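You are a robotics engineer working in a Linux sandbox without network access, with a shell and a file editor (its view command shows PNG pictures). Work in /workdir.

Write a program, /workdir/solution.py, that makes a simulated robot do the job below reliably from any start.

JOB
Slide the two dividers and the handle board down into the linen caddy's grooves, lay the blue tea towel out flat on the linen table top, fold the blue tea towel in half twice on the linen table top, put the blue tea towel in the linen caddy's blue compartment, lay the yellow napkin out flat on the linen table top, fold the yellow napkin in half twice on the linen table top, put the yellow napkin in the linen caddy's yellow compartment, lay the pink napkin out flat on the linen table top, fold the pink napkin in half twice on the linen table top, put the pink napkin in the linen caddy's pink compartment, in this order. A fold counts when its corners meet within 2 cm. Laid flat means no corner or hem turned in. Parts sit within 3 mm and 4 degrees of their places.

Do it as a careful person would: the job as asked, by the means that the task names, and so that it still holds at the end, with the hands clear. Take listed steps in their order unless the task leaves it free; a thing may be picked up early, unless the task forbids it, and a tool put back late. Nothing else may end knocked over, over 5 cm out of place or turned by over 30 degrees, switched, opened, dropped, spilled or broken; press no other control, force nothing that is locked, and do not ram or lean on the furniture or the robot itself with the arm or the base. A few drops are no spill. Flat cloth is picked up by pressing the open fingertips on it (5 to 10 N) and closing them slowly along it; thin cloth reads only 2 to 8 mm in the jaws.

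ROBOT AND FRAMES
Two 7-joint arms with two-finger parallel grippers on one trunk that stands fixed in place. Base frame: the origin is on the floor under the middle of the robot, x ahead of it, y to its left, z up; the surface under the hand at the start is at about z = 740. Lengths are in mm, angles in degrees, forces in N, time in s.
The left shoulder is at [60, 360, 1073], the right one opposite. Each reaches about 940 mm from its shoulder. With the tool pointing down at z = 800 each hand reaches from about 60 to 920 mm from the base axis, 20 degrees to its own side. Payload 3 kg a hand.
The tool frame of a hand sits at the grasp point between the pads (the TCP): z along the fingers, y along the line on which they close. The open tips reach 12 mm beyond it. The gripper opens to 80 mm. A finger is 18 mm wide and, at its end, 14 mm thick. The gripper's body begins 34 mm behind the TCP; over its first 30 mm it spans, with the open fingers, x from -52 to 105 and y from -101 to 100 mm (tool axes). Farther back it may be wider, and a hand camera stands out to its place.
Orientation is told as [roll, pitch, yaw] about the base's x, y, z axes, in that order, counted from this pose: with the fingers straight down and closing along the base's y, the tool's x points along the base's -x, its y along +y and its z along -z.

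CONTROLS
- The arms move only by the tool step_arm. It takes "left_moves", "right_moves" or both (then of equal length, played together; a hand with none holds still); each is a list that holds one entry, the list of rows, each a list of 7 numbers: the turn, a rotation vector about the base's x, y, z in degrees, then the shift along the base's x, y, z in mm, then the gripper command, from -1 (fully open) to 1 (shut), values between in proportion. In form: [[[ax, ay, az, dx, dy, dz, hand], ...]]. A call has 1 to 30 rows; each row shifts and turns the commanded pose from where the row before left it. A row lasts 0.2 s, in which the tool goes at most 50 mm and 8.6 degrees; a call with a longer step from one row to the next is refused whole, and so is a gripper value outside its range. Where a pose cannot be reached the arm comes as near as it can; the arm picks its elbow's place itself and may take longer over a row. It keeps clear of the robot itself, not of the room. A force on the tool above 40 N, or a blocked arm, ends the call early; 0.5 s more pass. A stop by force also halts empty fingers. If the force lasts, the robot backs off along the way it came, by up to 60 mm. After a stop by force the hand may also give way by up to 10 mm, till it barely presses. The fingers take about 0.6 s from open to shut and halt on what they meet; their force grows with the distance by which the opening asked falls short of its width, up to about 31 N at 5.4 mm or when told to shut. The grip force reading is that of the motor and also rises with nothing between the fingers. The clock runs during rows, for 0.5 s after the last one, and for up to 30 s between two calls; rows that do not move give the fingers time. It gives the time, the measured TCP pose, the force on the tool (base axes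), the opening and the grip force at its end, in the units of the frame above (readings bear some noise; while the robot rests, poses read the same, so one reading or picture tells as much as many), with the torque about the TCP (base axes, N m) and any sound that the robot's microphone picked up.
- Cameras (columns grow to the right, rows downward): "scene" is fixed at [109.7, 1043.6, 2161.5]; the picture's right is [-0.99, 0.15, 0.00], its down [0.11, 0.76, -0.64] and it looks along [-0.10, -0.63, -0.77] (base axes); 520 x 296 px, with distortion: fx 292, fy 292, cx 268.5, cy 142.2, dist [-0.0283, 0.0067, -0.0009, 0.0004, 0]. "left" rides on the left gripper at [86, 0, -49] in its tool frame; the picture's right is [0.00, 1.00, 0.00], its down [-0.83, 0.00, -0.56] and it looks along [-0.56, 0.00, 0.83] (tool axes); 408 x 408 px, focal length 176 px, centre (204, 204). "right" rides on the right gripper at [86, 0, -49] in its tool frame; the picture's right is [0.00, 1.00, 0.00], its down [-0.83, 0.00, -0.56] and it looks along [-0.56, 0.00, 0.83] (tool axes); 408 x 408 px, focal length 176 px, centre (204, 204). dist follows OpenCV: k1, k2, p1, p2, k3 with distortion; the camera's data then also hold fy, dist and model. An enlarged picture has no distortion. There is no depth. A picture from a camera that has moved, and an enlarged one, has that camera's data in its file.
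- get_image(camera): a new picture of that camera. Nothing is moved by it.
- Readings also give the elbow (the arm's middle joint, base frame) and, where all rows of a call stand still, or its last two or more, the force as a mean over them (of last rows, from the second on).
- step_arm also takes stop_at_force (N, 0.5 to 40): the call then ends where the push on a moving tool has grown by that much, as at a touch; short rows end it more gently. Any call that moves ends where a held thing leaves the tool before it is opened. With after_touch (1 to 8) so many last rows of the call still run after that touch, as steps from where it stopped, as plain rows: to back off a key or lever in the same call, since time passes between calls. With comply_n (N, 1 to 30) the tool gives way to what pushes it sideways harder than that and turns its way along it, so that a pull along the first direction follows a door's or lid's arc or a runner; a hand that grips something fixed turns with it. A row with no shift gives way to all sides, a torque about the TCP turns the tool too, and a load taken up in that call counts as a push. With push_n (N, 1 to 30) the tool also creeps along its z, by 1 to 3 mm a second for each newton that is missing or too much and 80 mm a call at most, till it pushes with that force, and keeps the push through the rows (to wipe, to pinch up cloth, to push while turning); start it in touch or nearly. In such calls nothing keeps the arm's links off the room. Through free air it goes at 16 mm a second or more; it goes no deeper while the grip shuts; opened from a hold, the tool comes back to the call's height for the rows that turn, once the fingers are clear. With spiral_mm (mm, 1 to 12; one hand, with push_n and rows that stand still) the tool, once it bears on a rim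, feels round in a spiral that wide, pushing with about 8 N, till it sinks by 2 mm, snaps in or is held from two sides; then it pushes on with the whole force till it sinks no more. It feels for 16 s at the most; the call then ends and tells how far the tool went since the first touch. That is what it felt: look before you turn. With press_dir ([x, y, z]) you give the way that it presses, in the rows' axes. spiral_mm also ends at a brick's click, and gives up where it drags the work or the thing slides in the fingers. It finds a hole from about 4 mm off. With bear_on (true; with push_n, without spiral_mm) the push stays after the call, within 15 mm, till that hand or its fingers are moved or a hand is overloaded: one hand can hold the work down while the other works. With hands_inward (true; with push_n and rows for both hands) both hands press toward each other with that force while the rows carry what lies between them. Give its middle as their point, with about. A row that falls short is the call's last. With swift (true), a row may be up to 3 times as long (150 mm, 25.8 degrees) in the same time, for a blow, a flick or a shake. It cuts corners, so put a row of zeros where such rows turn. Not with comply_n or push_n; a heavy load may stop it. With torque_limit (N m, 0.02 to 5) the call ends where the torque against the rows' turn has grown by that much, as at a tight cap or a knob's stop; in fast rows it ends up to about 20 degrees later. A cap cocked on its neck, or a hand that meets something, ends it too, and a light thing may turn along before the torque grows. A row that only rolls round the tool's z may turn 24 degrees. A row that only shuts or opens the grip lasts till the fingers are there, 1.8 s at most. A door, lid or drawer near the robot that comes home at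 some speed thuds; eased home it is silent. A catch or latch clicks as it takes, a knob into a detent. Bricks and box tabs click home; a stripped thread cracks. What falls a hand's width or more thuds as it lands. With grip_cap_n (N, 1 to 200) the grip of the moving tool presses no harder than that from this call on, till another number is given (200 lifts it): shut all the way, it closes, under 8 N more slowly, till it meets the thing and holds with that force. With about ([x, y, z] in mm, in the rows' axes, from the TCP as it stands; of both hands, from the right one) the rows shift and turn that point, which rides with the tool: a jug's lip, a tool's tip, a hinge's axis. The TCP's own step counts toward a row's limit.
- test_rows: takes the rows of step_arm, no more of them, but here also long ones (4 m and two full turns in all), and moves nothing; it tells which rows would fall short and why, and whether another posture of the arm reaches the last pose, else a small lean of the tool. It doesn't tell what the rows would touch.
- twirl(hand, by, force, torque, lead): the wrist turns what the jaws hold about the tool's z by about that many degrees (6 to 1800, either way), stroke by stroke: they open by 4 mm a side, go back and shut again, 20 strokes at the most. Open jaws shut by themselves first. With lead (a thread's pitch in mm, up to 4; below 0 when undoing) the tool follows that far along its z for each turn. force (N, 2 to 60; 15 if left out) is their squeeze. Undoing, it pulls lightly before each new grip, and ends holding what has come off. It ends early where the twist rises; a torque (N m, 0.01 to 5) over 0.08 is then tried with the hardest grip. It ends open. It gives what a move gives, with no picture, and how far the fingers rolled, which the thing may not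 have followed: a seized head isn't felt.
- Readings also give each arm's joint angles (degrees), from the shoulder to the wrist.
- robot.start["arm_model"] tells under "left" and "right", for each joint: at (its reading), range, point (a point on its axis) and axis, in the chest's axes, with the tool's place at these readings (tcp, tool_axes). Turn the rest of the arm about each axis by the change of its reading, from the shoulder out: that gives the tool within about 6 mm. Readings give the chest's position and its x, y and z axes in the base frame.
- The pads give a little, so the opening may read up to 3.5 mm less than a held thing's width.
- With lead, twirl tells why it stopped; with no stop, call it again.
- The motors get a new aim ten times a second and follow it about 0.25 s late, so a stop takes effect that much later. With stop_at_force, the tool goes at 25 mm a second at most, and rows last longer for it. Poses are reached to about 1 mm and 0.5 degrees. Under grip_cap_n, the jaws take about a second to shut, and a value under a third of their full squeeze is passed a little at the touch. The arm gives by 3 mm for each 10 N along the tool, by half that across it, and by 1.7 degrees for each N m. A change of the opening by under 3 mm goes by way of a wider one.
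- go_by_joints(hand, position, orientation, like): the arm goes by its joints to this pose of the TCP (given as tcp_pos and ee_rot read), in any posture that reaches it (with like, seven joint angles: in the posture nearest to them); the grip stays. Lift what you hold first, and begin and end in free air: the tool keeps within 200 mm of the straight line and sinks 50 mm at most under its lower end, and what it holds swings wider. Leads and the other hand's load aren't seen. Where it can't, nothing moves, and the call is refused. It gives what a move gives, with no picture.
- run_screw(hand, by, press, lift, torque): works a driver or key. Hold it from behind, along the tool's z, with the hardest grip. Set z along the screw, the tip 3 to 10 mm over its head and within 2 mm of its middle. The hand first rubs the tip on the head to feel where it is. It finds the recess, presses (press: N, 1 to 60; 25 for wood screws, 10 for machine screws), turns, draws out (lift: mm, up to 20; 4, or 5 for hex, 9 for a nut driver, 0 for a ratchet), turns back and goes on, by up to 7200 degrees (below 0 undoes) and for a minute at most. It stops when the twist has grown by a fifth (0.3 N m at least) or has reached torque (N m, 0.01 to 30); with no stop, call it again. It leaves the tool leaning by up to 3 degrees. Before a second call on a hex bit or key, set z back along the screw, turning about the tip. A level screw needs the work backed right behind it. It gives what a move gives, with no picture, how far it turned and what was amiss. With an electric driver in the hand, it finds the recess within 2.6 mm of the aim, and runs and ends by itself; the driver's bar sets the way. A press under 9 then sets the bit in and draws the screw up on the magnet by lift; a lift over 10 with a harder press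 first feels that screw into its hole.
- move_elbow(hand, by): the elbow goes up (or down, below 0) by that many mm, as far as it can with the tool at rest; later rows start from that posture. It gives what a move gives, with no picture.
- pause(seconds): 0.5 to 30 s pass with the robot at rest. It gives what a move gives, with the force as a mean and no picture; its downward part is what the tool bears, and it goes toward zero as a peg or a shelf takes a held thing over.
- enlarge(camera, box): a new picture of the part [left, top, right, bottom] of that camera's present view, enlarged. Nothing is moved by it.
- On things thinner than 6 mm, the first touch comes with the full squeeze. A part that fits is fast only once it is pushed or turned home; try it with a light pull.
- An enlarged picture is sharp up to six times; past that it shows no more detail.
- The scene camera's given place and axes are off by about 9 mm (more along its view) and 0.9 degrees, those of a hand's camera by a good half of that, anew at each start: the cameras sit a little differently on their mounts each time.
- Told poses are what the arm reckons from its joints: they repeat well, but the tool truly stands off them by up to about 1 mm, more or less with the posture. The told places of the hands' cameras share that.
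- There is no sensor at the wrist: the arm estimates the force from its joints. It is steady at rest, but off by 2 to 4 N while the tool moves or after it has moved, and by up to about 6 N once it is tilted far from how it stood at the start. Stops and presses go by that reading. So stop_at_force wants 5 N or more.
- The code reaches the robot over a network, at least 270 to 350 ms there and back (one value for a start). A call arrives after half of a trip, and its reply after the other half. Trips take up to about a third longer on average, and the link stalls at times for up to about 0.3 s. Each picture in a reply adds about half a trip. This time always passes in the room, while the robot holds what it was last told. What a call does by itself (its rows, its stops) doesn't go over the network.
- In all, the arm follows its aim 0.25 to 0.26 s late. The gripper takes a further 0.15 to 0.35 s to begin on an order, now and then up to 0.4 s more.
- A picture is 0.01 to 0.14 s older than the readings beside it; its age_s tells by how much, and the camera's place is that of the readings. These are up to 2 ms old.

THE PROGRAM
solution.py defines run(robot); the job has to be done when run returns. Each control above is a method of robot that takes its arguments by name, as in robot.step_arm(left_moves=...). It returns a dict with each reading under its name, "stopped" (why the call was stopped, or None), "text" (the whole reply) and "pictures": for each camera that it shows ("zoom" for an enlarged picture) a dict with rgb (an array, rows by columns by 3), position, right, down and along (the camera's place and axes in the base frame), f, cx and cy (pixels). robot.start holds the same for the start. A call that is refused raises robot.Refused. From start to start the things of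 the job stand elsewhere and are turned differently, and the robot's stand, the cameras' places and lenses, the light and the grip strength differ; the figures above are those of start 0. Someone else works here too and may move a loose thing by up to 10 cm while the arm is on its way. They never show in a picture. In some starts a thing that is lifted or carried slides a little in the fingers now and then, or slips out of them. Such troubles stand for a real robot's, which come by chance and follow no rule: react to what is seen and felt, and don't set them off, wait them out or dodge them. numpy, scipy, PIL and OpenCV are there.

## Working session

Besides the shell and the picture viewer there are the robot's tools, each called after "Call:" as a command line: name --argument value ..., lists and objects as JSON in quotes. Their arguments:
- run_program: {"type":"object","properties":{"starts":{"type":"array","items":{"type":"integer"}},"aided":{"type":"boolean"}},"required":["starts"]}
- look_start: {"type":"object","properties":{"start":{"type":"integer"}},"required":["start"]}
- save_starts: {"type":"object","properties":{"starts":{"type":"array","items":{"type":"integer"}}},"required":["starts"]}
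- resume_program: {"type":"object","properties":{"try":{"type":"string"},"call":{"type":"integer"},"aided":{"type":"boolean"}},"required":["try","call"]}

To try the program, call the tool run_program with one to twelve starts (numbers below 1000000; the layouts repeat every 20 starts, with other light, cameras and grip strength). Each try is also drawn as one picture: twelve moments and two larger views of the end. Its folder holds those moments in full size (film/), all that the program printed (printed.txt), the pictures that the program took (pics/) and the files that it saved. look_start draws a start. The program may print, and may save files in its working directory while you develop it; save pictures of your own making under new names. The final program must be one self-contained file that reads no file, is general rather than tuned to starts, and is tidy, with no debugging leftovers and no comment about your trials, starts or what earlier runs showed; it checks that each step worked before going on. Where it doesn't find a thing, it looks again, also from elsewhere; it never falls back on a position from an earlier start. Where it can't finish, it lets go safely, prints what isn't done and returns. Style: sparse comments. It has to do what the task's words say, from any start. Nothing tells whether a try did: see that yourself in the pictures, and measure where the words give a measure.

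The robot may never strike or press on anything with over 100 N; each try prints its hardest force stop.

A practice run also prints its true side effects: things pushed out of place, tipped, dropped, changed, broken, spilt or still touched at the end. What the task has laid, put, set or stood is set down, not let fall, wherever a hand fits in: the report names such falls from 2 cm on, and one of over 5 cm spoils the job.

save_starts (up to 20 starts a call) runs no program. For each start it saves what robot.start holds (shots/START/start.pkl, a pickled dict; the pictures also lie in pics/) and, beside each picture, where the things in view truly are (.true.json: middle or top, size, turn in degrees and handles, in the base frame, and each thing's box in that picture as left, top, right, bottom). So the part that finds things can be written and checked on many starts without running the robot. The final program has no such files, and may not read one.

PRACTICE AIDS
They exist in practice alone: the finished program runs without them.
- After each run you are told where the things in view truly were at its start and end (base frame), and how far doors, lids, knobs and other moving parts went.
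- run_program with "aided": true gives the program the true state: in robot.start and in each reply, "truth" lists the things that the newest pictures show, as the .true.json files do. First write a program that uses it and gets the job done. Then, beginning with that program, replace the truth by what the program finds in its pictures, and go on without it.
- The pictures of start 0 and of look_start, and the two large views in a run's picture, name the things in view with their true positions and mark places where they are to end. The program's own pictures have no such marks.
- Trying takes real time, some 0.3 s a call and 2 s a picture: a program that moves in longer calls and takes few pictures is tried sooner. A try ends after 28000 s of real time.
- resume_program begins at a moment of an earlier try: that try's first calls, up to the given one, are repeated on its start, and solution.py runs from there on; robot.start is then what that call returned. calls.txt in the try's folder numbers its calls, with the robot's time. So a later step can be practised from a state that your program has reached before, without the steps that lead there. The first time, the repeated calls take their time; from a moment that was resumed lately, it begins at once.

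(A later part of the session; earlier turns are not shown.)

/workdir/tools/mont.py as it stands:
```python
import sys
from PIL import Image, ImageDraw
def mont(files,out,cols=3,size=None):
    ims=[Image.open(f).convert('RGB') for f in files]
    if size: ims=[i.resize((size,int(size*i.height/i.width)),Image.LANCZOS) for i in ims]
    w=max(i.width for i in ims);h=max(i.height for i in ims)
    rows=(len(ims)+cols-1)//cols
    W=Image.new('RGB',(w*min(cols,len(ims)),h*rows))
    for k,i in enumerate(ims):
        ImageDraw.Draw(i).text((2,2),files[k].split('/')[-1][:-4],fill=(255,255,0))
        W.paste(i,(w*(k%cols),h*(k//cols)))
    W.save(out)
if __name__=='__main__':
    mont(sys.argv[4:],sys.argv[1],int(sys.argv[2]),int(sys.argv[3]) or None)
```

Call:
run_program --starts '[0,1,2,3]' --aided true

```text
start 0: the program ran to its end; ended at 28 s after 19 calls; force stops 0; side effects: ln napkin is still touched; picture: runs/004_start0/film.png
truly, at the start (base frame, mm): caddy handle board middle [809.0, -18.0, 780.0], turned -91.0 degrees; white divider middle [733.0, -16.0, 765.0], turned -91.0 degrees; white divider middle [771.0, -17.0, 765.0], turned -91.0 degrees; blue tea towel middle [599.0, 7.0, 757.0], its own corners [[565.0, 61.0, 741.0], [482.0, -31.0, 741.0], [678.0, -35.0, 741.0], [622.0, 133.0, 741.0]], 40% lying open; linen table top top [724.0, -11.0, 740.0], turned -90.0 degrees; linen caddy's blue compartment top [676.0, -395.0, 748.0], turned -90.0 degrees; yellow napkin middle [493.0, 292.0, 757.0], its own corners [[410.0, 374.0, 744.0], [403.0, 261.0, 741.0], [506.0, 206.0, 741.0], [608.0, 329.0, 744.0]], 34% lying open; linen caddy's yellow compartment top [510.0, -395.0, 748.0], turned -90.0 degrees; pink napkin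 middle [717.0, 392.0, 756.0], its own corners [[726.0, 502.0, 741.0], [744.0, 440.0, 741.0], [769.0, 370.0, 751.0], [646.0, 418.0, 741.0]], 29% lying open; linen caddy's pink compartment top [842.0, -395.0, 748.0], turned -90.0 degrees; linen caddy middle [676.0, -395.0, 779.0], turned -90.0 degrees
truly, at the end (base frame, mm): caddy handle board middle [809.0, -18.0, 780.0], turned -91.0 degrees; white divider middle [733.0, -16.0, 765.0], turned -91.0 degrees; white divider middle [771.0, -17.0, 765.0], turned -91.0 degrees; blue tea towel middle [599.0, 7.0, 757.0], its own corners [[565.0, 61.0, 741.0], [482.0, -31.0, 741.0], [678.0, -35.0, 741.0], [622.0, 133.0, 741.0]], 40% lying open; linen table top top [724.0, -11.0, 740.0], turned -90.0 degrees; linen caddy's blue compartment top [676.0, -395.0, 748.0], turned -90.0 degrees; yellow napkin middle [457.0, 138.0, 1129.0], its own corners [[501.0, 104.0, 1077.0], [520.0, 196.0, 1099.0], [449.0, 123.0, 1056.0], [439.0, 78.0, 1062.0]], 18% lying open; pink napkin middle [717.0, 392.0, 756.0], its own corners [[726.0, 502.0, 741.0], [744.0, 440.0, 741.0], [769.0, 370.0, 751.0], [646.0, 418.0, 741.0]], 29% lying open; linen caddy's pink compartment top [842.0, -395.0, 748.0], turned -90.0 degrees
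49.6] [-1.3, 1.7, -0.1] 3.2 31.6
time_s: 15.5
left_tcp_pos: [450.5, 149.1, 1149.6]
left_ee_rot: [0.0, 0.0, 0.0]
left_force: [-1.3, 1.7, -0.1]
left_wrist_torque: [-0.13, -0.19, -0.09]
left_gripper_width: 3.2
left_finger_force: 31.6
left_joint angles: [9.2, -21.7, 16.8, 128.8, 6.5, 72.3, 22.9]
left_elbow: [12.9, 343.0, 1396.1]
right_tcp_pos: [449.5, -155.9, 1082.5]
right_ee_rot: [-0.3, -48.9, 90.4]
right_force: [0.1, 0.3, -1.7]
right_wrist_torque: [0.22, -0.16, -0.05]
right_gripper_width: 80.0
right_finger_force: 0.1
right_joint angles: [47.2, -27.5, -31.4, 149.6, 45.9, 48.0, -103.2]
right_elbow: [34.9, -451.0, 1385.8]
left joints allow a turn about the tool's z of: [240.0, -140.0]
right joints allow a turn about the tool's z of: [230.0, -180.0]
chest position: [0.1, 0.0, 1073.0]
chest axes: [[1.0, 0.0, 0.0], [0.0, 1.0, 0.0], [0.0, 0.0, 1.0]]
pause wall 45.9 sim 18.4 [ 450.4  149.3 1149.6] [-1.7, 1.2, -0.2] 3.2 31.2
turn wall 49.2 sim 19.4 [ 450.4  149.3 1149.7] [-1.6, 1.1, -0.1] 3.2 30.9
[{'name': 'yellow napkin', 'centre': [452.0, 159.0, 1130.0], 'corners': [[354.0, 163.0, 1129.0], [499.0, 103.0, 1075.0], [540.0, 170.0, 1090.0], [376.0, 207.0, 1120.0]], 'top_z': 1185.0, 'own_corners': [[437.0, 220.0, 1079.0], [363.0, 150.0, 1102.0], [471.0, 160.0, 1055.0], [509.0, 188.0, 1060.0]], 'lies_open': 0.19}]
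turn wall 58.7 sim 21.8 [ 450.5  149.2 1149.5] [-0.4, 1.0, -0.4] 3.2 31.0
[{'name': 'yellow napkin', 'centre': [460.0, 156.0, 1129.0], 'corners': [[403.0, 232.0, 1127.0], [451.0, 83.0, 1074.0], [529.0, 100.0, 1089.0], [457.0, 235.0, 1110.0]], 'top_z': 1185.0, 'own_corners': [[497.0, 202.0, 1080.0], [398.0, 217.0, 1101.0], [471.0, 144.0, 1055.0], [521.0, 136.0, 1060.0]], 'lies_open': 0.19}]
turn wall 67.7 sim 24.3 [ 450.5  149.5 1149.3] [-0.5, -0.2, -0.1] 3.2 31.1
[{'name': 'yellow napkin', 'centre': [461.0, 147.0, 1129.0], 'corners': [[403.0, 104.0, 1074.0], [470.0, 60.0, 1089.0], [520.0, 203.0, 1110.0], [479.0, 239.0, 1125.0]], 'top_z': 1185.0, 'own_corners': [[519.0, 153.0, 1077.0], [463.0, 233.0, 1099.0], [462.0, 131.0, 1056.0], [488.0, 90.0, 1060.0]], 'lies_open': 0.19}]
turn wall 78.3 sim 26.8 [ 450.5  149.2 1149.5] [-1.1, -0.2, 0.0] 3.2 31.2
[{'name': 'yellow napkin', 'centre': [457.0, 138.0, 1129.0], 'corners': [[385.0, 137.0, 1071.0], [403.0, 68.0, 1092.0], [536.0, 136.0, 1110.0], [520.0, 197.0, 1099.0]], 'top_z': 1185.0, 'own_corners': [[500.0, 104.0, 1076.0], [520.0, 197.0, 1099.0], [448.0, 121.0, 1056.0], [436.0, 78.0, 1061.0]], 'lies_open': 0.18}]

start 1: the program ran to its end; ended at 32 s after 19 calls; force stops 0; side effects: ln napkin is still touched; picture: runs/004_start1/film.png
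truly, at the start (base frame, mm): caddy handle board middle [721.0, -40.0, 780.0], turned -78.0 degrees; white divider middle [646.0, -56.0, 765.0], turned -78.0 degrees; white divider middle [684.0, -48.0, 765.0], turned -78.0 degrees; blue tea towel middle [499.0, 57.0, 756.0], its own corners [[465.0, 111.0, 741.0], [382.0, 19.0, 741.0], [577.0, 15.0, 741.0], [522.0, 183.0, 741.0]], 40% lying open; linen table top top [624.0, 39.0, 740.0], turned -90.0 degrees; linen caddy's blue compartment top [576.0, -345.0, 748.0], turned -90.0 degrees; yellow napkin middle [414.0, 425.0, 755.0], its own corners [[342.0, 514.0, 741.0], [320.0, 363.0, 741.0], [446.0, 358.0, 744.0], [522.0, 471.0, 743.0]], 36% lying open; pink napkin middle [687.0, 335.0, 755.0], its own corners [[675.0, 449.0, 741.0], [702.0, 384.0, 741.0], [739.0, 240.0, 741.0], [637.0, 362.0, 741.0]], 31% lying open; linen caddy's pink compartment top [742.0, -345.0, 748.0], turned -90.0 degrees; linen caddy middle [576.0, -345.0, 779.0], turned -90.0 degrees; slotted holder middle [684.0, -48.0, 748.0], turned -78.0 degrees; caddy leaflet middle [868.0, 100.0, 873.0], turned -90.0 degrees
truly, at the end (base frame, mm): caddy handle board middle [721.0, -40.0, 780.0], turned -78.0 degrees; white divider middle [646.0, -56.0, 765.0], turned -78.0 degrees; white divider middle [684.0, -48.0, 765.0], turned -78.0 degrees; blue tea towel middle [499.0, 57.0, 756.0], its own corners [[465.0, 111.0, 741.0], [382.0, 19.0, 741.0], [577.0, 15.0, 741.0], [522.0, 183.0, 741.0]], 40% lying open; linen table top top [624.0, 39.0, 740.0], turned -90.0 degrees; linen caddy's blue compartment top [576.0, -345.0, 748.0], turned -90.0 degrees; yellow napkin middle [450.0, 147.0, 1088.0], its own corners [[504.0, 159.0, 968.0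], [486.0, 211.0, 1065.0], [433.0, 161.0, 1072.0], [421.0, 76.0, 998.0]], 17% lying open; linen caddy's yellow compartment top [410.0, -345.0, 748.0], turned -90.0 degrees; pink napkin middle [687.0, 335.0, 755.0], its own corners [[675.0, 449.0, 741.0], [702.0, 384.0, 741.0], [739.0, 240.0, 741.0], [637.0, 362.0, 741.0]], 31% lying open; linen caddy's pink compartment top [742.0, -345.0, 748.0], turned -90.0 degrees; linen caddy middle [576.0, -345.0, 779.0], turned -90.0 degrees; slotted holder middle [684.0, -48.0, 748.0], turned -78.0 degrees
 449.6  150.2 1149.8] [-1.2, 1.9, -0.5] 3.1 5.7
time_s: 19.0
left_tcp_pos: [449.6, 150.2, 1149.8]
left_ee_rot: [0.1, 0.1, 0.0]
left_force: [-1.2, 1.9, -0.5]
left_wrist_torque: [-0.25, 0.0, -0.13]
left_gripper_width: 3.1
left_finger_force: 5.7
left_joint angles: [7.0, -22.2, 18.6, 128.8, 7.2, 72.5, 22.2]
left_elbow: [9.9, 340.0, 1395.1]
right_tcp_pos: [449.2, -156.6, 1082.0]
right_ee_rot: [-0.1, -48.7, 90.1]
right_force: [-1.6, -1.1, -0.9]
right_wrist_torque: [0.15, 0.01, -0.25]
right_gripper_width: 80.0
right_finger_force: 0.0
right_joint angles: [25.7, -23.5, -11.8, 148.5, 54.7, 55.1, -109.0]
right_elbow: [21.0, -398.0, 1394.9]
left joints allow a turn about the tool's z of: [240.0, -150.0]
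right joints allow a turn about the tool's z of: [230.0, -180.0]
chest position: [-0.0, -0.0, 1072.9]
chest axes: [[1.0, 0.0, 0.0], [0.0, 1.0, -0.0001], [0.0, 0.0001, 1.0]]
pause wall 53.9 sim 21.8 [ 449.7  150.2 1149.7] [-0.8, 2.4, -0.3] 3.1 6.1
turn wall 56.2 sim 22.9 [ 449.7  150.2 1149.7] [-0.6, 2.5, -0.4] 3.1 5.9
[{'name': 'yellow napkin', 'centre': [451.0, 151.0, 1089.0], 'corners': [[366.0, 141.0, 1081.0], [498.0, 78.0, 1114.0], [524.0, 173.0, 998.0], [401.0, 184.0, 969.0]], 'top_z': 1166.0, 'own_corners': [[401.0, 184.0, 969.0], [386.0, 124.0, 1063.0], [457.0, 126.0, 1074.0], [524.0, 173.0, 998.0]], 'lies_open': 0.17}]
turn wall 65.4 sim 25.5 [ 449.5  149.7 1149.3] [-1.4, 0.8, -0.4] 3.1 6.0
[{'name': 'yellow napkin', 'centre': [451.0, 150.0, 1087.0], 'corners': [[387.0, 205.0, 1079.0], [434.0, 66.0, 1109.0], [520.0, 121.0, 996.0], [408.0, 221.0, 1087.0]], 'top_z': 1165.0, 'own_corners': [[443.0, 205.0, 968.0], [388.0, 180.0, 1062.0], [437.0, 131.0, 1073.0], [520.0, 121.0, 996.0]], 'lies_open': 0.17}]
turn wall 73.8 sim 27.9 [ 449.8  149.7 1150.1] [-1.8, 0.3, -0.2] 3.1 5.9
[{'name': 'yellow napkin', 'centre': [451.0, 148.0, 1088.0], 'corners': [[379.0, 102.0, 1108.0], [479.0, 79.0, 997.0], [473.0, 227.0, 1088.0], [447.0, 233.0, 1080.0]], 'top_z': 1166.0, 'own_corners': [[483.0, 193.0, 968.0], [428.0, 216.0, 1063.0], [429.0, 146.0, 1073.0], [479.0, 79.0, 997.0]], 'lies_open': 0.17}]
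turn wall 81.2 sim 30.5 [ 450.1  150.  1150.1] [-1.4, 0.0, 0.0] 3.1 5.6
[{'name': 'yellow napkin', 'centre': [451.0, 147.0, 1088.0], 'corners': [[366.0, 165.0, 1107.0], [420.0, 77.0, 998.0], [523.0, 181.0, 1088.0], [512.0, 205.0, 1081.0]], 'top_z': 1166.0, 'own_corners': [[508.0, 157.0, 969.0], [487.0, 210.0, 1064.0], [433.0, 161.0, 1072.0], [420.0, 77.0, 998.0]], 'lies_open': 0.17}]

start 2: the program ran to its end; ended at 28 s after 19 calls; force stops 0; side effects: ln napkin is still touched; picture: runs/004_start2/film.png
truly, at the start (base frame, mm): caddy handle board middle [761.0, -163.0, 780.0], turned -87.0 degrees; white divider middle [685.0, -168.0, 765.0], turned -87.0 degrees; white divider middle [723.0, -165.0, 765.0], turned -87.0 degrees; blue tea towel middle [549.0, -43.0, 756.0], its own corners [[515.0, 11.0, 741.0], [432.0, -81.0, 741.0], [628.0, -85.0, 741.0], [572.0, 83.0, 741.0]], 40% lying open; linen table top top [674.0, -61.0, 740.0], turned -90.0 degrees; linen caddy's blue compartment top [626.0, -445.0, 748.0], turned -90.0 degrees; yellow napkin middle [473.0, 366.0, 758.0], its own corners [[395.0, 448.0, 756.0], [368.0, 342.0, 741.0], [467.0, 281.0, 742.0], [596.0, 398.0, 744.0]], 34% lying open; linen caddy's yellow compartment top [460.0, -445.0, 748.0], turned -90.0 degrees; pink napkin middle [706.0, 338.0, 756.0], its own corners [[730.0, 447.0, 741.0], [712.0, 367.0, 742.0], [751.0, 246.0, 742.0], [647.0, 366.0, 741.0]], 29% lying open; linen caddy's pink compartment top [792.0, -445.0, 748.0], turned -90.0 degrees; linen caddy middle [626.0, -445.0, 779.0], turned -90.0 degrees; slotted holder middle [723.0, -165.0, 748.0], turned -87.0 degrees
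truly, at the end (base frame, mm): caddy handle board middle [761.0, -163.0, 780.0], turned -87.0 degrees; white divider middle [685.0, -168.0, 765.0], turned -87.0 degrees; white divider middle [723.0, -165.0, 765.0], turned -87.0 degrees; blue tea towel middle [549.0, -43.0, 756.0], its own corners [[515.0, 11.0, 741.0], [432.0, -81.0, 741.0], [628.0, -85.0, 741.0], [572.0, 83.0, 741.0]], 40% lying open; linen table top top [674.0, -61.0, 740.0], turned -90.0 degrees; linen caddy's blue compartment top [626.0, -445.0, 748.0], turned -90.0 degrees; yellow napkin middle [450.0, 151.0, 1123.0], its own corners [[479.0, 134.0, 1061.0], [480.0, 212.0, 1075.0], [390.0, 205.0, 1086.0], [446.0, 108.0, 1044.0]], 23% lying open; linen caddy's yellow compartment top [460.0, -445.0, 748.0], turned -90.0 degrees; pink napkin middle [706.0, 338.0, 756.0], its own corners [[730.0, 447.0, 741.0], [712.0, 367.0, 742.0], [751.0, 246.0, 742.0], [647.0, 366.0, 741.0]], 29% lying open; linen caddy's pink compartment top [792.0, -445.0, 748.0], turned -90.0 degrees; slotted holder middle [723.0, -165.0, 748.0], turned -87.0 degrees
.9, -0.1, 0.6] 2.6 41.6
time_s: 15.2
left_tcp_pos: [450.8, 150.0, 1150.7]
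left_ee_rot: [0.0, 0.0, 0.0]
left_force: [0.9, -0.1, 0.6]
left_wrist_torque: [-0.04, 0.0, -0.02]
left_gripper_width: 2.6
left_finger_force: 41.6
left_joint angles: [9.2, -21.8, 16.6, 128.7, 6.4, 72.4, 22.7]
left_elbow: [12.8, 344.1, 1396.0]
right_tcp_pos: [449.4, -156.8, 1082.4]
right_ee_rot: [-0.2, -48.7, 90.3]
right_force: [0.9, 0.1, -0.6]
right_wrist_torque: [-0.04, 0.06, 0.44]
right_gripper_width: 79.9
right_finger_force: 0.1
right_joint angles: [50.1, -28.5, -34.1, 149.8, 43.9, 46.9, -101.8]
right_elbow: [36.9, -459.0, 1383.0]
left joints allow a turn about the tool's z of: [240.0, -140.0]
right joints allow a turn about the tool's z of: [230.0, -180.0]
chest position: [-0.2, -0.0, 1073.0]
chest axes: [[1.0, 0.0, 0.0001], [0.0, 1.0, -0.0001], [-0.0001, 0.0001, 1.0]]
pause wall 45.0 sim 18.1 [ 450.4  149.7 1150.6] [1.7, -0.4, -0.2] 2.6 42.4
turn wall 48.2 sim 19.2 [ 450.4  149.7 1150.6] [1.7, -0.5, -0.1] 2.6 42.1
[{'name': 'yellow napkin', 'centre': [449.0, 149.0, 1124.0], 'corners': [[356.0, 147.0, 1096.0], [520.0, 77.0, 1110.0], [532.0, 170.0, 1075.0], [387.0, 217.0, 1113.0]], 'top_z': 1178.0, 'own_corners': [[440.0, 194.0, 1065.0], [389.0, 126.0, 1074.0], [450.0, 67.0, 1089.0], [486.0, 177.0, 1045.0]], 'lies_open': 0.23}]
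turn wall 58.0 sim 21.8 [ 450.6  149.9 1150.3] [1.3, -0.8, -0.6] 2.6 42.4
[{'name': 'yellow napkin', 'centre': [449.0, 151.0, 1124.0], 'corners': [[381.0, 214.0, 1096.0], [448.0, 49.0, 1108.0], [522.0, 110.0, 1073.0], [452.0, 241.0, 1112.0]], 'top_z': 1177.0, 'own_corners': [[474.0, 188.0, 1065.0], [389.0, 176.0, 1075.0], [392.0, 94.0, 1088.0], [493.0, 147.0, 1044.0]], 'lies_open': 0.24}]
turn wall 66.9 sim 24.4 [ 450.7  150.  1150.2] [1.2, -0.4, -0.6] 2.6 42.2
[{'name': 'yellow napkin', 'centre': [449.0, 152.0, 1123.0], 'corners': [[378.0, 79.0, 1108.0], [472.0, 71.0, 1071.0], [517.0, 211.0, 1112.0], [433.0, 238.0, 1091.0]], 'top_z': 1177.0, 'own_corners': [[489.0, 161.0, 1063.0], [425.0, 213.0, 1075.0], [369.0, 149.0, 1086.0], [475.0, 118.0, 1043.0]], 'lies_open': 0.23}]
turn wall 76.9 sim 27.0 [ 450.7  149.8 1150.6] [1.5, -0.5, -2.4] 2.6 41.7
[{'name': 'yellow napkin', 'centre': [450.0, 151.0, 1123.0], 'corners': [[348.0, 149.0, 1109.0], [410.0, 76.0, 1073.0], [540.0, 153.0, 1113.0], [503.0, 223.0, 1091.0]], 'top_z': 1177.0, 'own_corners': [[479.0, 134.0, 1061.0], [479.0, 213.0, 1075.0], [390.0, 205.0, 1086.0], [443.0, 107.0, 1043.0]], 'lies_open': 0.23}]

start 3: the program ran to its end; ended at 29 s after 19 calls; force stops 0; side effects: ln napkin is still touched; picture: runs/004_start3/film.png
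truly, at the start (base frame, mm): caddy handle board middle [770.0, -61.0, 780.0], turned -94.0 degrees; white divider middle [694.0, -56.0, 765.0], turned -94.0 degrees; white divider middle [732.0, -58.0, 765.0], turned -94.0 degrees; blue tea towel middle [550.0, 7.0, 756.0], its own corners [[515.0, 61.0, 741.0], [432.0, -31.0, 741.0], [628.0, -35.0, 741.0], [572.0, 133.0, 741.0]], 41% lying open; linen table top top [674.0, -11.0, 740.0], turned -90.0 degrees; linen caddy's blue compartment top [626.0, -395.0, 748.0], turned -90.0 degrees; yellow napkin middle [450.0, 342.0, 759.0], its own corners [[358.0, 393.0, 742.0], [382.0, 285.0, 741.0], [484.0, 239.0, 741.0], [574.0, 393.0, 742.0]], 36% lying open; linen caddy's yellow compartment top [460.0, -395.0, 748.0], turned -90.0 degrees; pink napkin middle [726.0, 360.0, 756.0], its own corners [[712.0, 459.0, 741.0], [735.0, 400.0, 741.0], [736.0, 332.0, 780.0], [658.0, 409.0, 741.0]], 30% lying open; linen caddy's pink compartment top [792.0, -395.0, 748.0], turned -90.0 degrees; slotted holder middle [732.0, -58.0, 748.0], turned -94.0 degrees; linen caddy middle [626.0, -395.0, 779.0], turned -90.0 degrees
truly, at the end (base frame, mm): caddy handle board middle [770.0, -61.0, 780.0], turned -94.0 degrees; white divider middle [694.0, -56.0, 765.0], turned -94.0 degrees; white divider middle [732.0, -58.0, 765.0], turned -94.0 degrees; blue tea towel middle [550.0, 7.0, 756.0], its own corners [[515.0, 61.0, 741.0], [432.0, -31.0, 741.0], [628.0, -35.0, 741.0], [572.0, 133.0, 741.0]], 41% lying open; linen table top top [674.0, -11.0, 740.0], turned -90.0 degrees; linen caddy's blue compartment top [626.0, -395.0, 748.0], turned -90.0 degrees; yellow napkin middle [454.0, 150.0, 1118.0], its own corners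 [[476.0, 122.0, 1071.0], [491.0, 208.0, 1089.0], [414.0, 141.0, 1061.0], [433.0, 87.0, 1018.0]], 19% lying open; linen caddy's yellow compartment top [460.0, -395.0, 748.0], turned -90.0 degrees; pink napkin middle [726.0, 360.0, 756.0], its own corners [[712.0, 459.0, 741.0], [735.0, 400.0, 741.0], [736.0, 332.0, 780.0], [658.0, 409.0, 741.0]], 30% lying open; linen caddy's pink compartment top [792.0, -395.0, 748.0], turned -90.0 degrees; slotted holder middle [732.0, -58.0, 748.0], turned -94.0 degrees
 1.6, 1.1] 3.7 21.0
time_s: 16.1
left_tcp_pos: [450.3, 150.1, 1149.7]
left_ee_rot: [0.1, -0.2, -0.1]
left_force: [-0.2, 1.6, 1.1]
left_wrist_torque: [-0.31, 0.0, 0.02]
left_gripper_width: 3.7
left_finger_force: 21.0
left_joint angles: [8.6, -22.0, 17.3, 129.0, 6.6, 72.1, 22.6]
left_elbow: [11.0, 343.1, 1395.0]
right_tcp_pos: [449.1, -157.0, 1082.4]
right_ee_rot: [-0.2, -48.6, 90.0]
right_force: [0.4, -1.1, -1.5]
right_wrist_torque: [0.4, 0.27, -0.03]
right_gripper_width: 80.1
right_finger_force: 0.1
right_joint angles: [35.4, -24.9, -20.6, 149.0, 51.1, 51.8, -106.5]
right_elbow: [25.1, -420.0, 1392.1]
left joints allow a turn about the tool's z of: [240.0, -140.0]
right joints allow a turn about the tool's z of: [230.0, -180.0]
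chest position: [-0.0, -0.1, 1073.0]
chest axes: [[1.0, -0.0001, 0.0001], [0.0001, 1.0, -0.0001], [-0.0001, 0.0001, 1.0]]
pause wall 49.8 sim 18.9 [ 450.8  149.9 1149.4] [-0.4, 1.1, 0.2] 3.7 21.2
turn wall 53.0 sim 19.9 [ 450.8  149.9 1149.3] [0.3, 1.3, 0.3] 3.7 21.0
[{'name': 'yellow napkin', 'centre': [449.0, 153.0, 1119.0], 'corners': [[361.0, 142.0, 1119.0], [482.0, 96.0, 1086.0], [537.0, 161.0, 1062.0], [393.0, 208.0, 1105.0]], 'top_z': 1183.0, 'own_corners': [[451.0, 191.0, 1073.0], [392.0, 128.0, 1090.0], [485.0, 133.0, 1060.0], [503.0, 189.0, 1018.0]], 'lies_open': 0.19}]
turn wall 63.3 sim 22.5 [ 450.7  149.7 1149.4] [-0.8, -0.1, 1.6] 3.5 20.8
[{'name': 'yellow napkin', 'centre': [451.0, 153.0, 1118.0], 'corners': [[383.0, 213.0, 1119.0], [430.0, 89.0, 1088.0], [515.0, 92.0, 1062.0], [451.0, 231.0, 1103.0]], 'top_z': 1183.0, 'own_corners': [[479.0, 177.0, 1073.0], [395.0, 181.0, 1088.0], [460.0, 112.0, 1061.0], [514.0, 136.0, 1018.0]], 'lies_open': 0.19}]
turn wall 72.8 sim 25.0 [ 450.3  149.4 1149.8] [-0.2, 0.0, -0.2] 3.5 21.4
[{'name': 'yellow napkin', 'centre': [453.0, 152.0, 1119.0], 'corners': [[392.0, 122.0, 1090.0], [453.0, 63.0, 1062.0], [508.0, 206.0, 1103.0], [447.0, 242.0, 1118.0]], 'top_z': 1184.0, 'own_corners': [[490.0, 150.0, 1072.0], [433.0, 211.0, 1088.0], [429.0, 116.0, 1061.0], [484.0, 94.0, 1018.0]], 'lies_open': 0.19}]
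turn wall 82.2 sim 27.6 [ 450.8  149.7 1149.7] [0.9, -0.6, 0.8] 3.5 21.2
[{'name': 'yellow napkin', 'centre': [454.0, 150.0, 1118.0], 'corners': [[390.0, 172.0, 1089.0], [389.0, 88.0, 1062.0], [531.0, 148.0, 1103.0], [521.0, 214.0, 1121.0]], 'top_z': 1184.0, 'own_corners': [[477.0, 122.0, 1071.0], [490.0, 208.0, 1089.0], [414.0, 141.0, 1061.0], [433.0, 87.0, 1018.0]], 'lies_open': 0.19}]
```

```bash
cd /workdir; ls runs; for d in runs/*_start[0-3]; do [ -f $d/printed.txt ] && grep -H -E "wall|yellow" $d/printed.txt | cut -c1-420 | tail -n 15; done | grep -v 003_ | cut -d: -f2- | head -64
```

```text
002_start1
003_start0
004_start0
004_start1
004_start2
004_start3
above wall 1.4 sim 1.7 [492.8 291.4 900.4] [-0.8, -0.4, 0.5] 80.0 0.2
down wall 6.1 sim 4.8 [493.2 293.1 758.1] [-0.1, 0.5, 0.8] 80.0 0.0
shut wall 15.9 sim 7.8 [493.  292.9 757.4] [-0.4, 0.7, 1.4] 3.2 31.1
up wall 29.9 sim 12.0 [ 493.   291.4 1149.7] [-0.2, 0.7, 0.9] 3.2 30.5
side wall 40.2 sim 15.5 [ 450.5  149.1 1149.6] [-1.3, 1.7, -0.1] 3.2 31.6
pause wall 45.9 sim 18.4 [ 450.4  149.3 1149.6] [-1.7, 1.2, -0.2] 3.2 31.2
turn wall 49.2 sim 19.4 [ 450.4  149.3 1149.7] [-1.6, 1.1, -0.1] 3.2 30.9
[{'name': 'yellow napkin', 'centre': [452.0, 159.0, 1130.0], 'corners': [[354.0, 163.0, 1129.0], [499.0, 103.0, 1075.0], [540.0, 170.0, 1090.0], [376.0, 207.0, 1120.0]], 'top_z': 1185.0, 'own_corners': [[437.0, 220.0, 1079.0], [363.0, 150.0, 1102.0], [471.0, 160.0, 1055.0], [509.0, 188.0, 1060.0]], 'lies_open': 0.19}]
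turn wall 58.7 sim 21.8 [ 450.5  149.2 1149.5] [-0.4, 1.0, -0.4] 3.2 31.0
[{'name': 'yellow napkin', 'centre': [460.0, 156.0, 1129.0], 'corners': [[403.0, 232.0, 1127.0], [451.0, 83.0, 1074.0], [529.0, 100.0, 1089.0], [457.0, 235.0, 1110.0]], 'top_z': 1185.0, 'own_corners': [[497.0, 202.0, 1080.0], [398.0, 217.0, 1101.0], [471.0, 144.0, 1055.0], [521.0, 136.0, 1060.0]], 'lies_open': 0.19}]
turn wall 67.7 sim 24.3 [ 450.5  149.5 1149.3] [-0.5, -0.2, -0.1] 3.2 31.1
[{'name': 'yellow napkin', 'centre': [461.0, 147.0, 1129.0], 'corners': [[403.0, 104.0, 1074.0], [470.0, 60.0, 1089.0], [520.0, 203.0, 1110.0], [479.0, 239.0, 1125.0]], 'top_z': 1185.0, 'own_corners': [[519.0, 153.0, 1077.0], [463.0, 233.0, 1099.0], [462.0, 131.0, 1056.0], [488.0, 90.0, 1060.0]], 'lies_open': 0.19}]
turn wall 78.3 sim 26.8 [ 450.5  149.2 1149.5] [-1.1, -0.2, 0.0] 3.2 31.2
[{'name': 'yellow napkin', 'centre': [457.0, 138.0, 1129.0], 'corners': [[385.0, 137.0, 1071.0], [403.0, 68.0, 1092.0], [536.0, 136.0, 1110.0], [520.0, 197.0, 1099.0]], 'top_z': 1185.0, 'own_corners': [[500.0, 104.0, 1076.0], [520.0, 197.0, 1099.0], [448.0, 121.0, 1056.0], [436.0, 78.0, 1061.0]], 'lies_open': 0.18}]
above wall 2.0 sim 1.9 [413.7 424.5 900.2] [-0.9, 1.1, 1.2] 80.0 0.1
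down wall 8.4 sim 5.0 [415.3 425.3 757.9] [-2.0, 0.5, 0.9] 80.0 0.1
shut wall 25.6 sim 11.3 [415.1 425.3 758. ] [-1.5, 0.7, 1.3] 3.1 5.8
up wall 38.8 sim 15.6 [ 413.5  425.8 1150.2] [-2.1, 1.2, 0.4] 3.1 5.8
side wall 47.5 sim 19.0 [ 449.6  150.2 1149.8] [-1.2, 1.9, -0.5] 3.1 5.7
pause wall 53.9 sim 21.8 [ 449.7  150.2 1149.7] [-0.8, 2.4, -0.3] 3.1 6.1
turn wall 56.2 sim 22.9 [ 449.7  150.2 1149.7] [-0.6, 2.5, -0.4] 3.1 5.9
[{'name': 'yellow napkin', 'centre': [451.0, 151.0, 1089.0], 'corners': [[366.0, 141.0, 1081.0], [498.0, 78.0, 1114.0], [524.0, 173.0, 998.0], [401.0, 184.0, 969.0]], 'top_z': 1166.0, 'own_corners': [[401.0, 184.0, 969.0], [386.0, 124.0, 1063.0], [457.0, 126.0, 1074.0], [524.0, 173.0, 998.0]], 'lies_open': 0.17}]
turn wall 65.4 sim 25.5 [ 449.5  149.7 1149.3] [-1.4, 0.8, -0.4] 3.1 6.0
[{'name': 'yellow napkin', 'centre': [451.0, 150.0, 1087.0], 'corners': [[387.0, 205.0, 1079.0], [434.0, 66.0, 1109.0], [520.0, 121.0, 996.0], [408.0, 221.0, 1087.0]], 'top_z': 1165.0, 'own_corners': [[443.0, 205.0, 968.0], [388.0, 180.0, 1062.0], [437.0, 131.0, 1073.0], [520.0, 121.0, 996.0]], 'lies_open': 0.17}]
turn wall 73.8 sim 27.9 [ 449.8  149.7 1150.1] [-1.8, 0.3, -0.2] 3.1 5.9
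[{'name': 'yellow napkin', 'centre': [451.0, 148.0, 1088.0], 'corners': [[379.0, 102.0, 1108.0], [479.0, 79.0, 997.0], [473.0, 227.0, 1088.0], [447.0, 233.0, 1080.0]], 'top_z': 1166.0, 'own_corners': [[483.0, 193.0, 968.0], [428.0, 216.0, 1063.0], [429.0, 146.0, 1073.0], [479.0, 79.0, 997.0]], 'lies_open': 0.17}]
turn wall 81.2 sim 30.5 [ 450.1  150.  1150.1] [-1.4, 0.0, 0.0] 3.1 5.6
[{'name': 'yellow napkin', 'centre': [451.0, 147.0, 1088.0], 'corners': [[366.0, 165.0, 1107.0], [420.0, 77.0, 998.0], [523.0, 181.0, 1088.0], [512.0, 205.0, 1081.0]], 'top_z': 1166.0, 'own_corners': [[508.0, 157.0, 969.0], [487.0, 210.0, 1064.0], [433.0, 161.0, 1072.0], [420.0, 77.0, 998.0]], 'lies_open': 0.17}]
above wall 2.1 sim 2.1 [472.  366.7 899.8] [-0.3, -1.6, 1.5] 79.9 0.0
down wall 6.8 sim 5.2 [474.4 365.  758.4] [-0.3, -0.2, 0.4] 79.9 0.1
shut wall 12.5 sim 7.7 [473.8 365.5 759. ] [1.7, -0.7, 2.1] 2.6 42.0
up wall 27.6 sim 11.8 [ 472.   365.8 1149. ] [-0.5, -0.7, 0.6] 2.6 42.2
side wall 38.3 sim 15.2 [ 450.8  150.  1150.7] [0.9, -0.1, 0.6] 2.6 41.6
pause wall 45.0 sim 18.1 [ 450.4  149.7 1150.6] [1.7, -0.4, -0.2] 2.6 42.4
turn wall 48.2 sim 19.2 [ 450.4  149.7 1150.6] [1.7, -0.5, -0.1] 2.6 42.1
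[{'name': 'yellow napkin', 'centre': [449.0, 149.0, 1124.0], 'corners': [[356.0, 147.0, 1096.0], [520.0, 77.0, 1110.0], [532.0, 170.0, 1075.0], [387.0, 217.0, 1113.0]], 'top_z': 1178.0, 'own_corners': [[440.0, 194.0, 1065.0], [389.0, 126.0, 1074.0], [450.0, 67.0, 1089.0], [486.0, 177.0, 1045.0]], 'lies_open': 0.23}]
turn wall 58.0 sim 21.8 [ 450.6  149.9 1150.3] [1.3, -0.8, -0.6] 2.6 42.4
[{'name': 'yellow napkin', 'centre': [449.0, 151.0, 1124.0], 'corners': [[381.0, 214.0, 1096.0], [448.0, 49.0, 1108.0], [522.0, 110.0, 1073.0], [452.0, 241.0, 1112.0]], 'top_z': 1177.0, 'own_corners': [[474.0, 188.0, 1065.0], [389.0, 176.0, 1075.0], [392.0, 94.0, 1088.0], [493.0, 147.0, 1044.0]], 'lies_open': 0.24}]
turn wall 66.9 sim 24.4 [ 450.7  150.  1150.2] [1.2, -0.4, -0.6] 2.6 42.2
[{'name': 'yellow napkin', 'centre': [449.0, 152.0, 1123.0], 'corners': [[378.0, 79.0, 1108.0], [472.0, 71.0, 1071.0], [517.0, 211.0, 1112.0], [433.0, 238.0, 1091.0]], 'top_z': 1177.0, 'own_corners': [[489.0, 161.0, 1063.0], [425.0, 213.0, 1075.0], [369.0, 149.0, 1086.0], [475.0, 118.0, 1043.0]], 'lies_open': 0.23}]
turn wall 76.9 sim 27.0 [ 450.7  149.8 1150.6] [1.5, -0.5, -2.4] 2.6 41.7
[{'name': 'yellow napkin', 'centre': [450.0, 151.0, 1123.0], 'corners': [[348.0, 149.0, 1109.0], [410.0, 76.0, 1073.0], [540.0, 153.0, 1113.0], [503.0, 223.0, 1091.0]], 'top_z': 1177.0, 'own_corners': [[479.0, 134.0, 1061.0], [479.0, 213.0, 1075.0], [390.0, 205.0, 1086.0], [443.0, 107.0, 1043.0]], 'lies_open': 0.23}]
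above wall 1.8 sim 1.7 [449.3 341.2 900.1] [0.5, 0.7, 1.5] 80.1 0.1
down wall 7.9 sim 4.8 [450.5 341.9 757.7] [0.4, 1.3, 0.9] 80.1 0.0
shut wall 19.2 sim 8.5 [450.5 342.1 758.1] [0.4, 0.2, 2.9] 4.2 11.7
up wall 32.9 sim 12.6 [ 450.6  342.7 1149.6] [0.9, 0.4, 0.5] 3.7 21.5
side wall 43.6 sim 16.1 [ 450.3  150.1 1149.7] [-0.2, 1.6, 1.1] 3.7 21.0
pause wall 49.8 sim 18.9 [ 450.8  149.9 1149.4] [-0.4, 1.1, 0.2] 3.7 21.2
turn wall 53.0 sim 19.9 [ 450.8  149.9 1149.3] [0.3, 1.3, 0.3] 3.7 21.0
[{'name': 'yellow napkin', 'centre': [449.0, 153.0, 1119.0], 'corners': [[361.0, 142.0, 1119.0], [482.0, 96.0, 1086.0], [537.0, 161.0, 1062.0], [393.0, 208.0, 1105.0]], 'top_z': 1183.0, 'own_corners': [[451.0, 191.0, 1073.0], [392.0, 128.0, 1090.0], [485.0, 133.0, 1060.0], [503.0, 189.0, 1018.0]], 'lies_open': 0.19}]
turn wall 63.3 sim 22.5 [ 450.7  149.7 1149.4] [-0.8, -0.1, 1.6] 3.5 20.8
[{'name': 'yellow napkin', 'centre': [451.0, 153.0, 1118.0], 'corners': [[383.0, 213.0, 1119.0], [430.0, 89.0, 1088.0], [515.0, 92.0, 1062.0], [451.0, 231.0, 1103.0]], 'top_z': 1183.0, 'own_corners': [[479.0, 177.0, 1073.0], [395.0, 181.0, 1088.0], [460.0, 112.0, 1061.0], [514.0, 136.0, 1018.0]], 'lies_open': 0.19}]
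turn wall 72.8 sim 25.0 [ 450.3  149.4 1149.8] [-0.2, 0.0, -0.2] 3.5 21.4
[{'name': 'yellow napkin', 'centre': [453.0, 152.0, 1119.0], 'corners': [[392.0, 122.0, 1090.0], [453.0, 63.0, 1062.0], [508.0, 206.0, 1103.0], [447.0, 242.0, 1118.0]], 'top_z': 1184.0, 'own_corners': [[490.0, 150.0, 1072.0], [433.0, 211.0, 1088.0], [429.0, 116.0, 1061.0], [484.0, 94.0, 1018.0]], 'lies_open': 0.19}]
turn wall 82.2 sim 27.6 [ 450.8  149.7 1149.7] [0.9, -0.6, 0.8] 3.5 21.2
[{'name': 'yellow napkin', 'centre': [454.0, 150.0, 1118.0], 'corners': [[390.0, 172.0, 1089.0], [389.0, 88.0, 1062.0], [531.0, 148.0, 1103.0], [521.0, 214.0, 1121.0]], 'top_z': 1184.0, 'own_corners': [[477.0, 122.0, 1071.0], [490.0, 208.0, 1089.0], [414.0, 141.0, 1061.0], [433.0, 87.0, 1018.0]], 'lies_open': 0.19}]
```

```bash
cd /workdir; python3 tools/mont.py view/a.png 5 330 $(ls runs/004_start0/pics/*.png runs/004_start1/pics/*.png | grep -v 000_ | grep -v -E "pics/00[12]_left") ; ls runs/004_start1/pics/*.png; cat runs/004_start1/calls.txt | head -10
```

```text
runs/004_start1/pics/000_left.png
runs/004_start1/pics/000_right.png
runs/004_start1/pics/000_scene.png
runs/004_start1/pics/002_left.png
runs/004_start1/pics/003_zoom.png
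runs/004_start1/pics/005_left.png
runs/004_start1/pics/009_left.png
runs/004_start1/pics/015_zoom.png
runs/004_start1/pics/018_zoom.png
runs/004_start1/pics/020_zoom.png
runs/004_start1/pics/023_zoom.png
runs/004_start1/pics/024_left.png
1 1.9 s step_arm
2 2.3 s get_image
3 2.8 s enlarge
4 5.0 s step_arm
5 5.3 s get_image
6 11.3 s step_arm
7 11.7 s get_image
8 15.6 s step_arm
9 19.0 s step_arm
10 21.8 s pause
```

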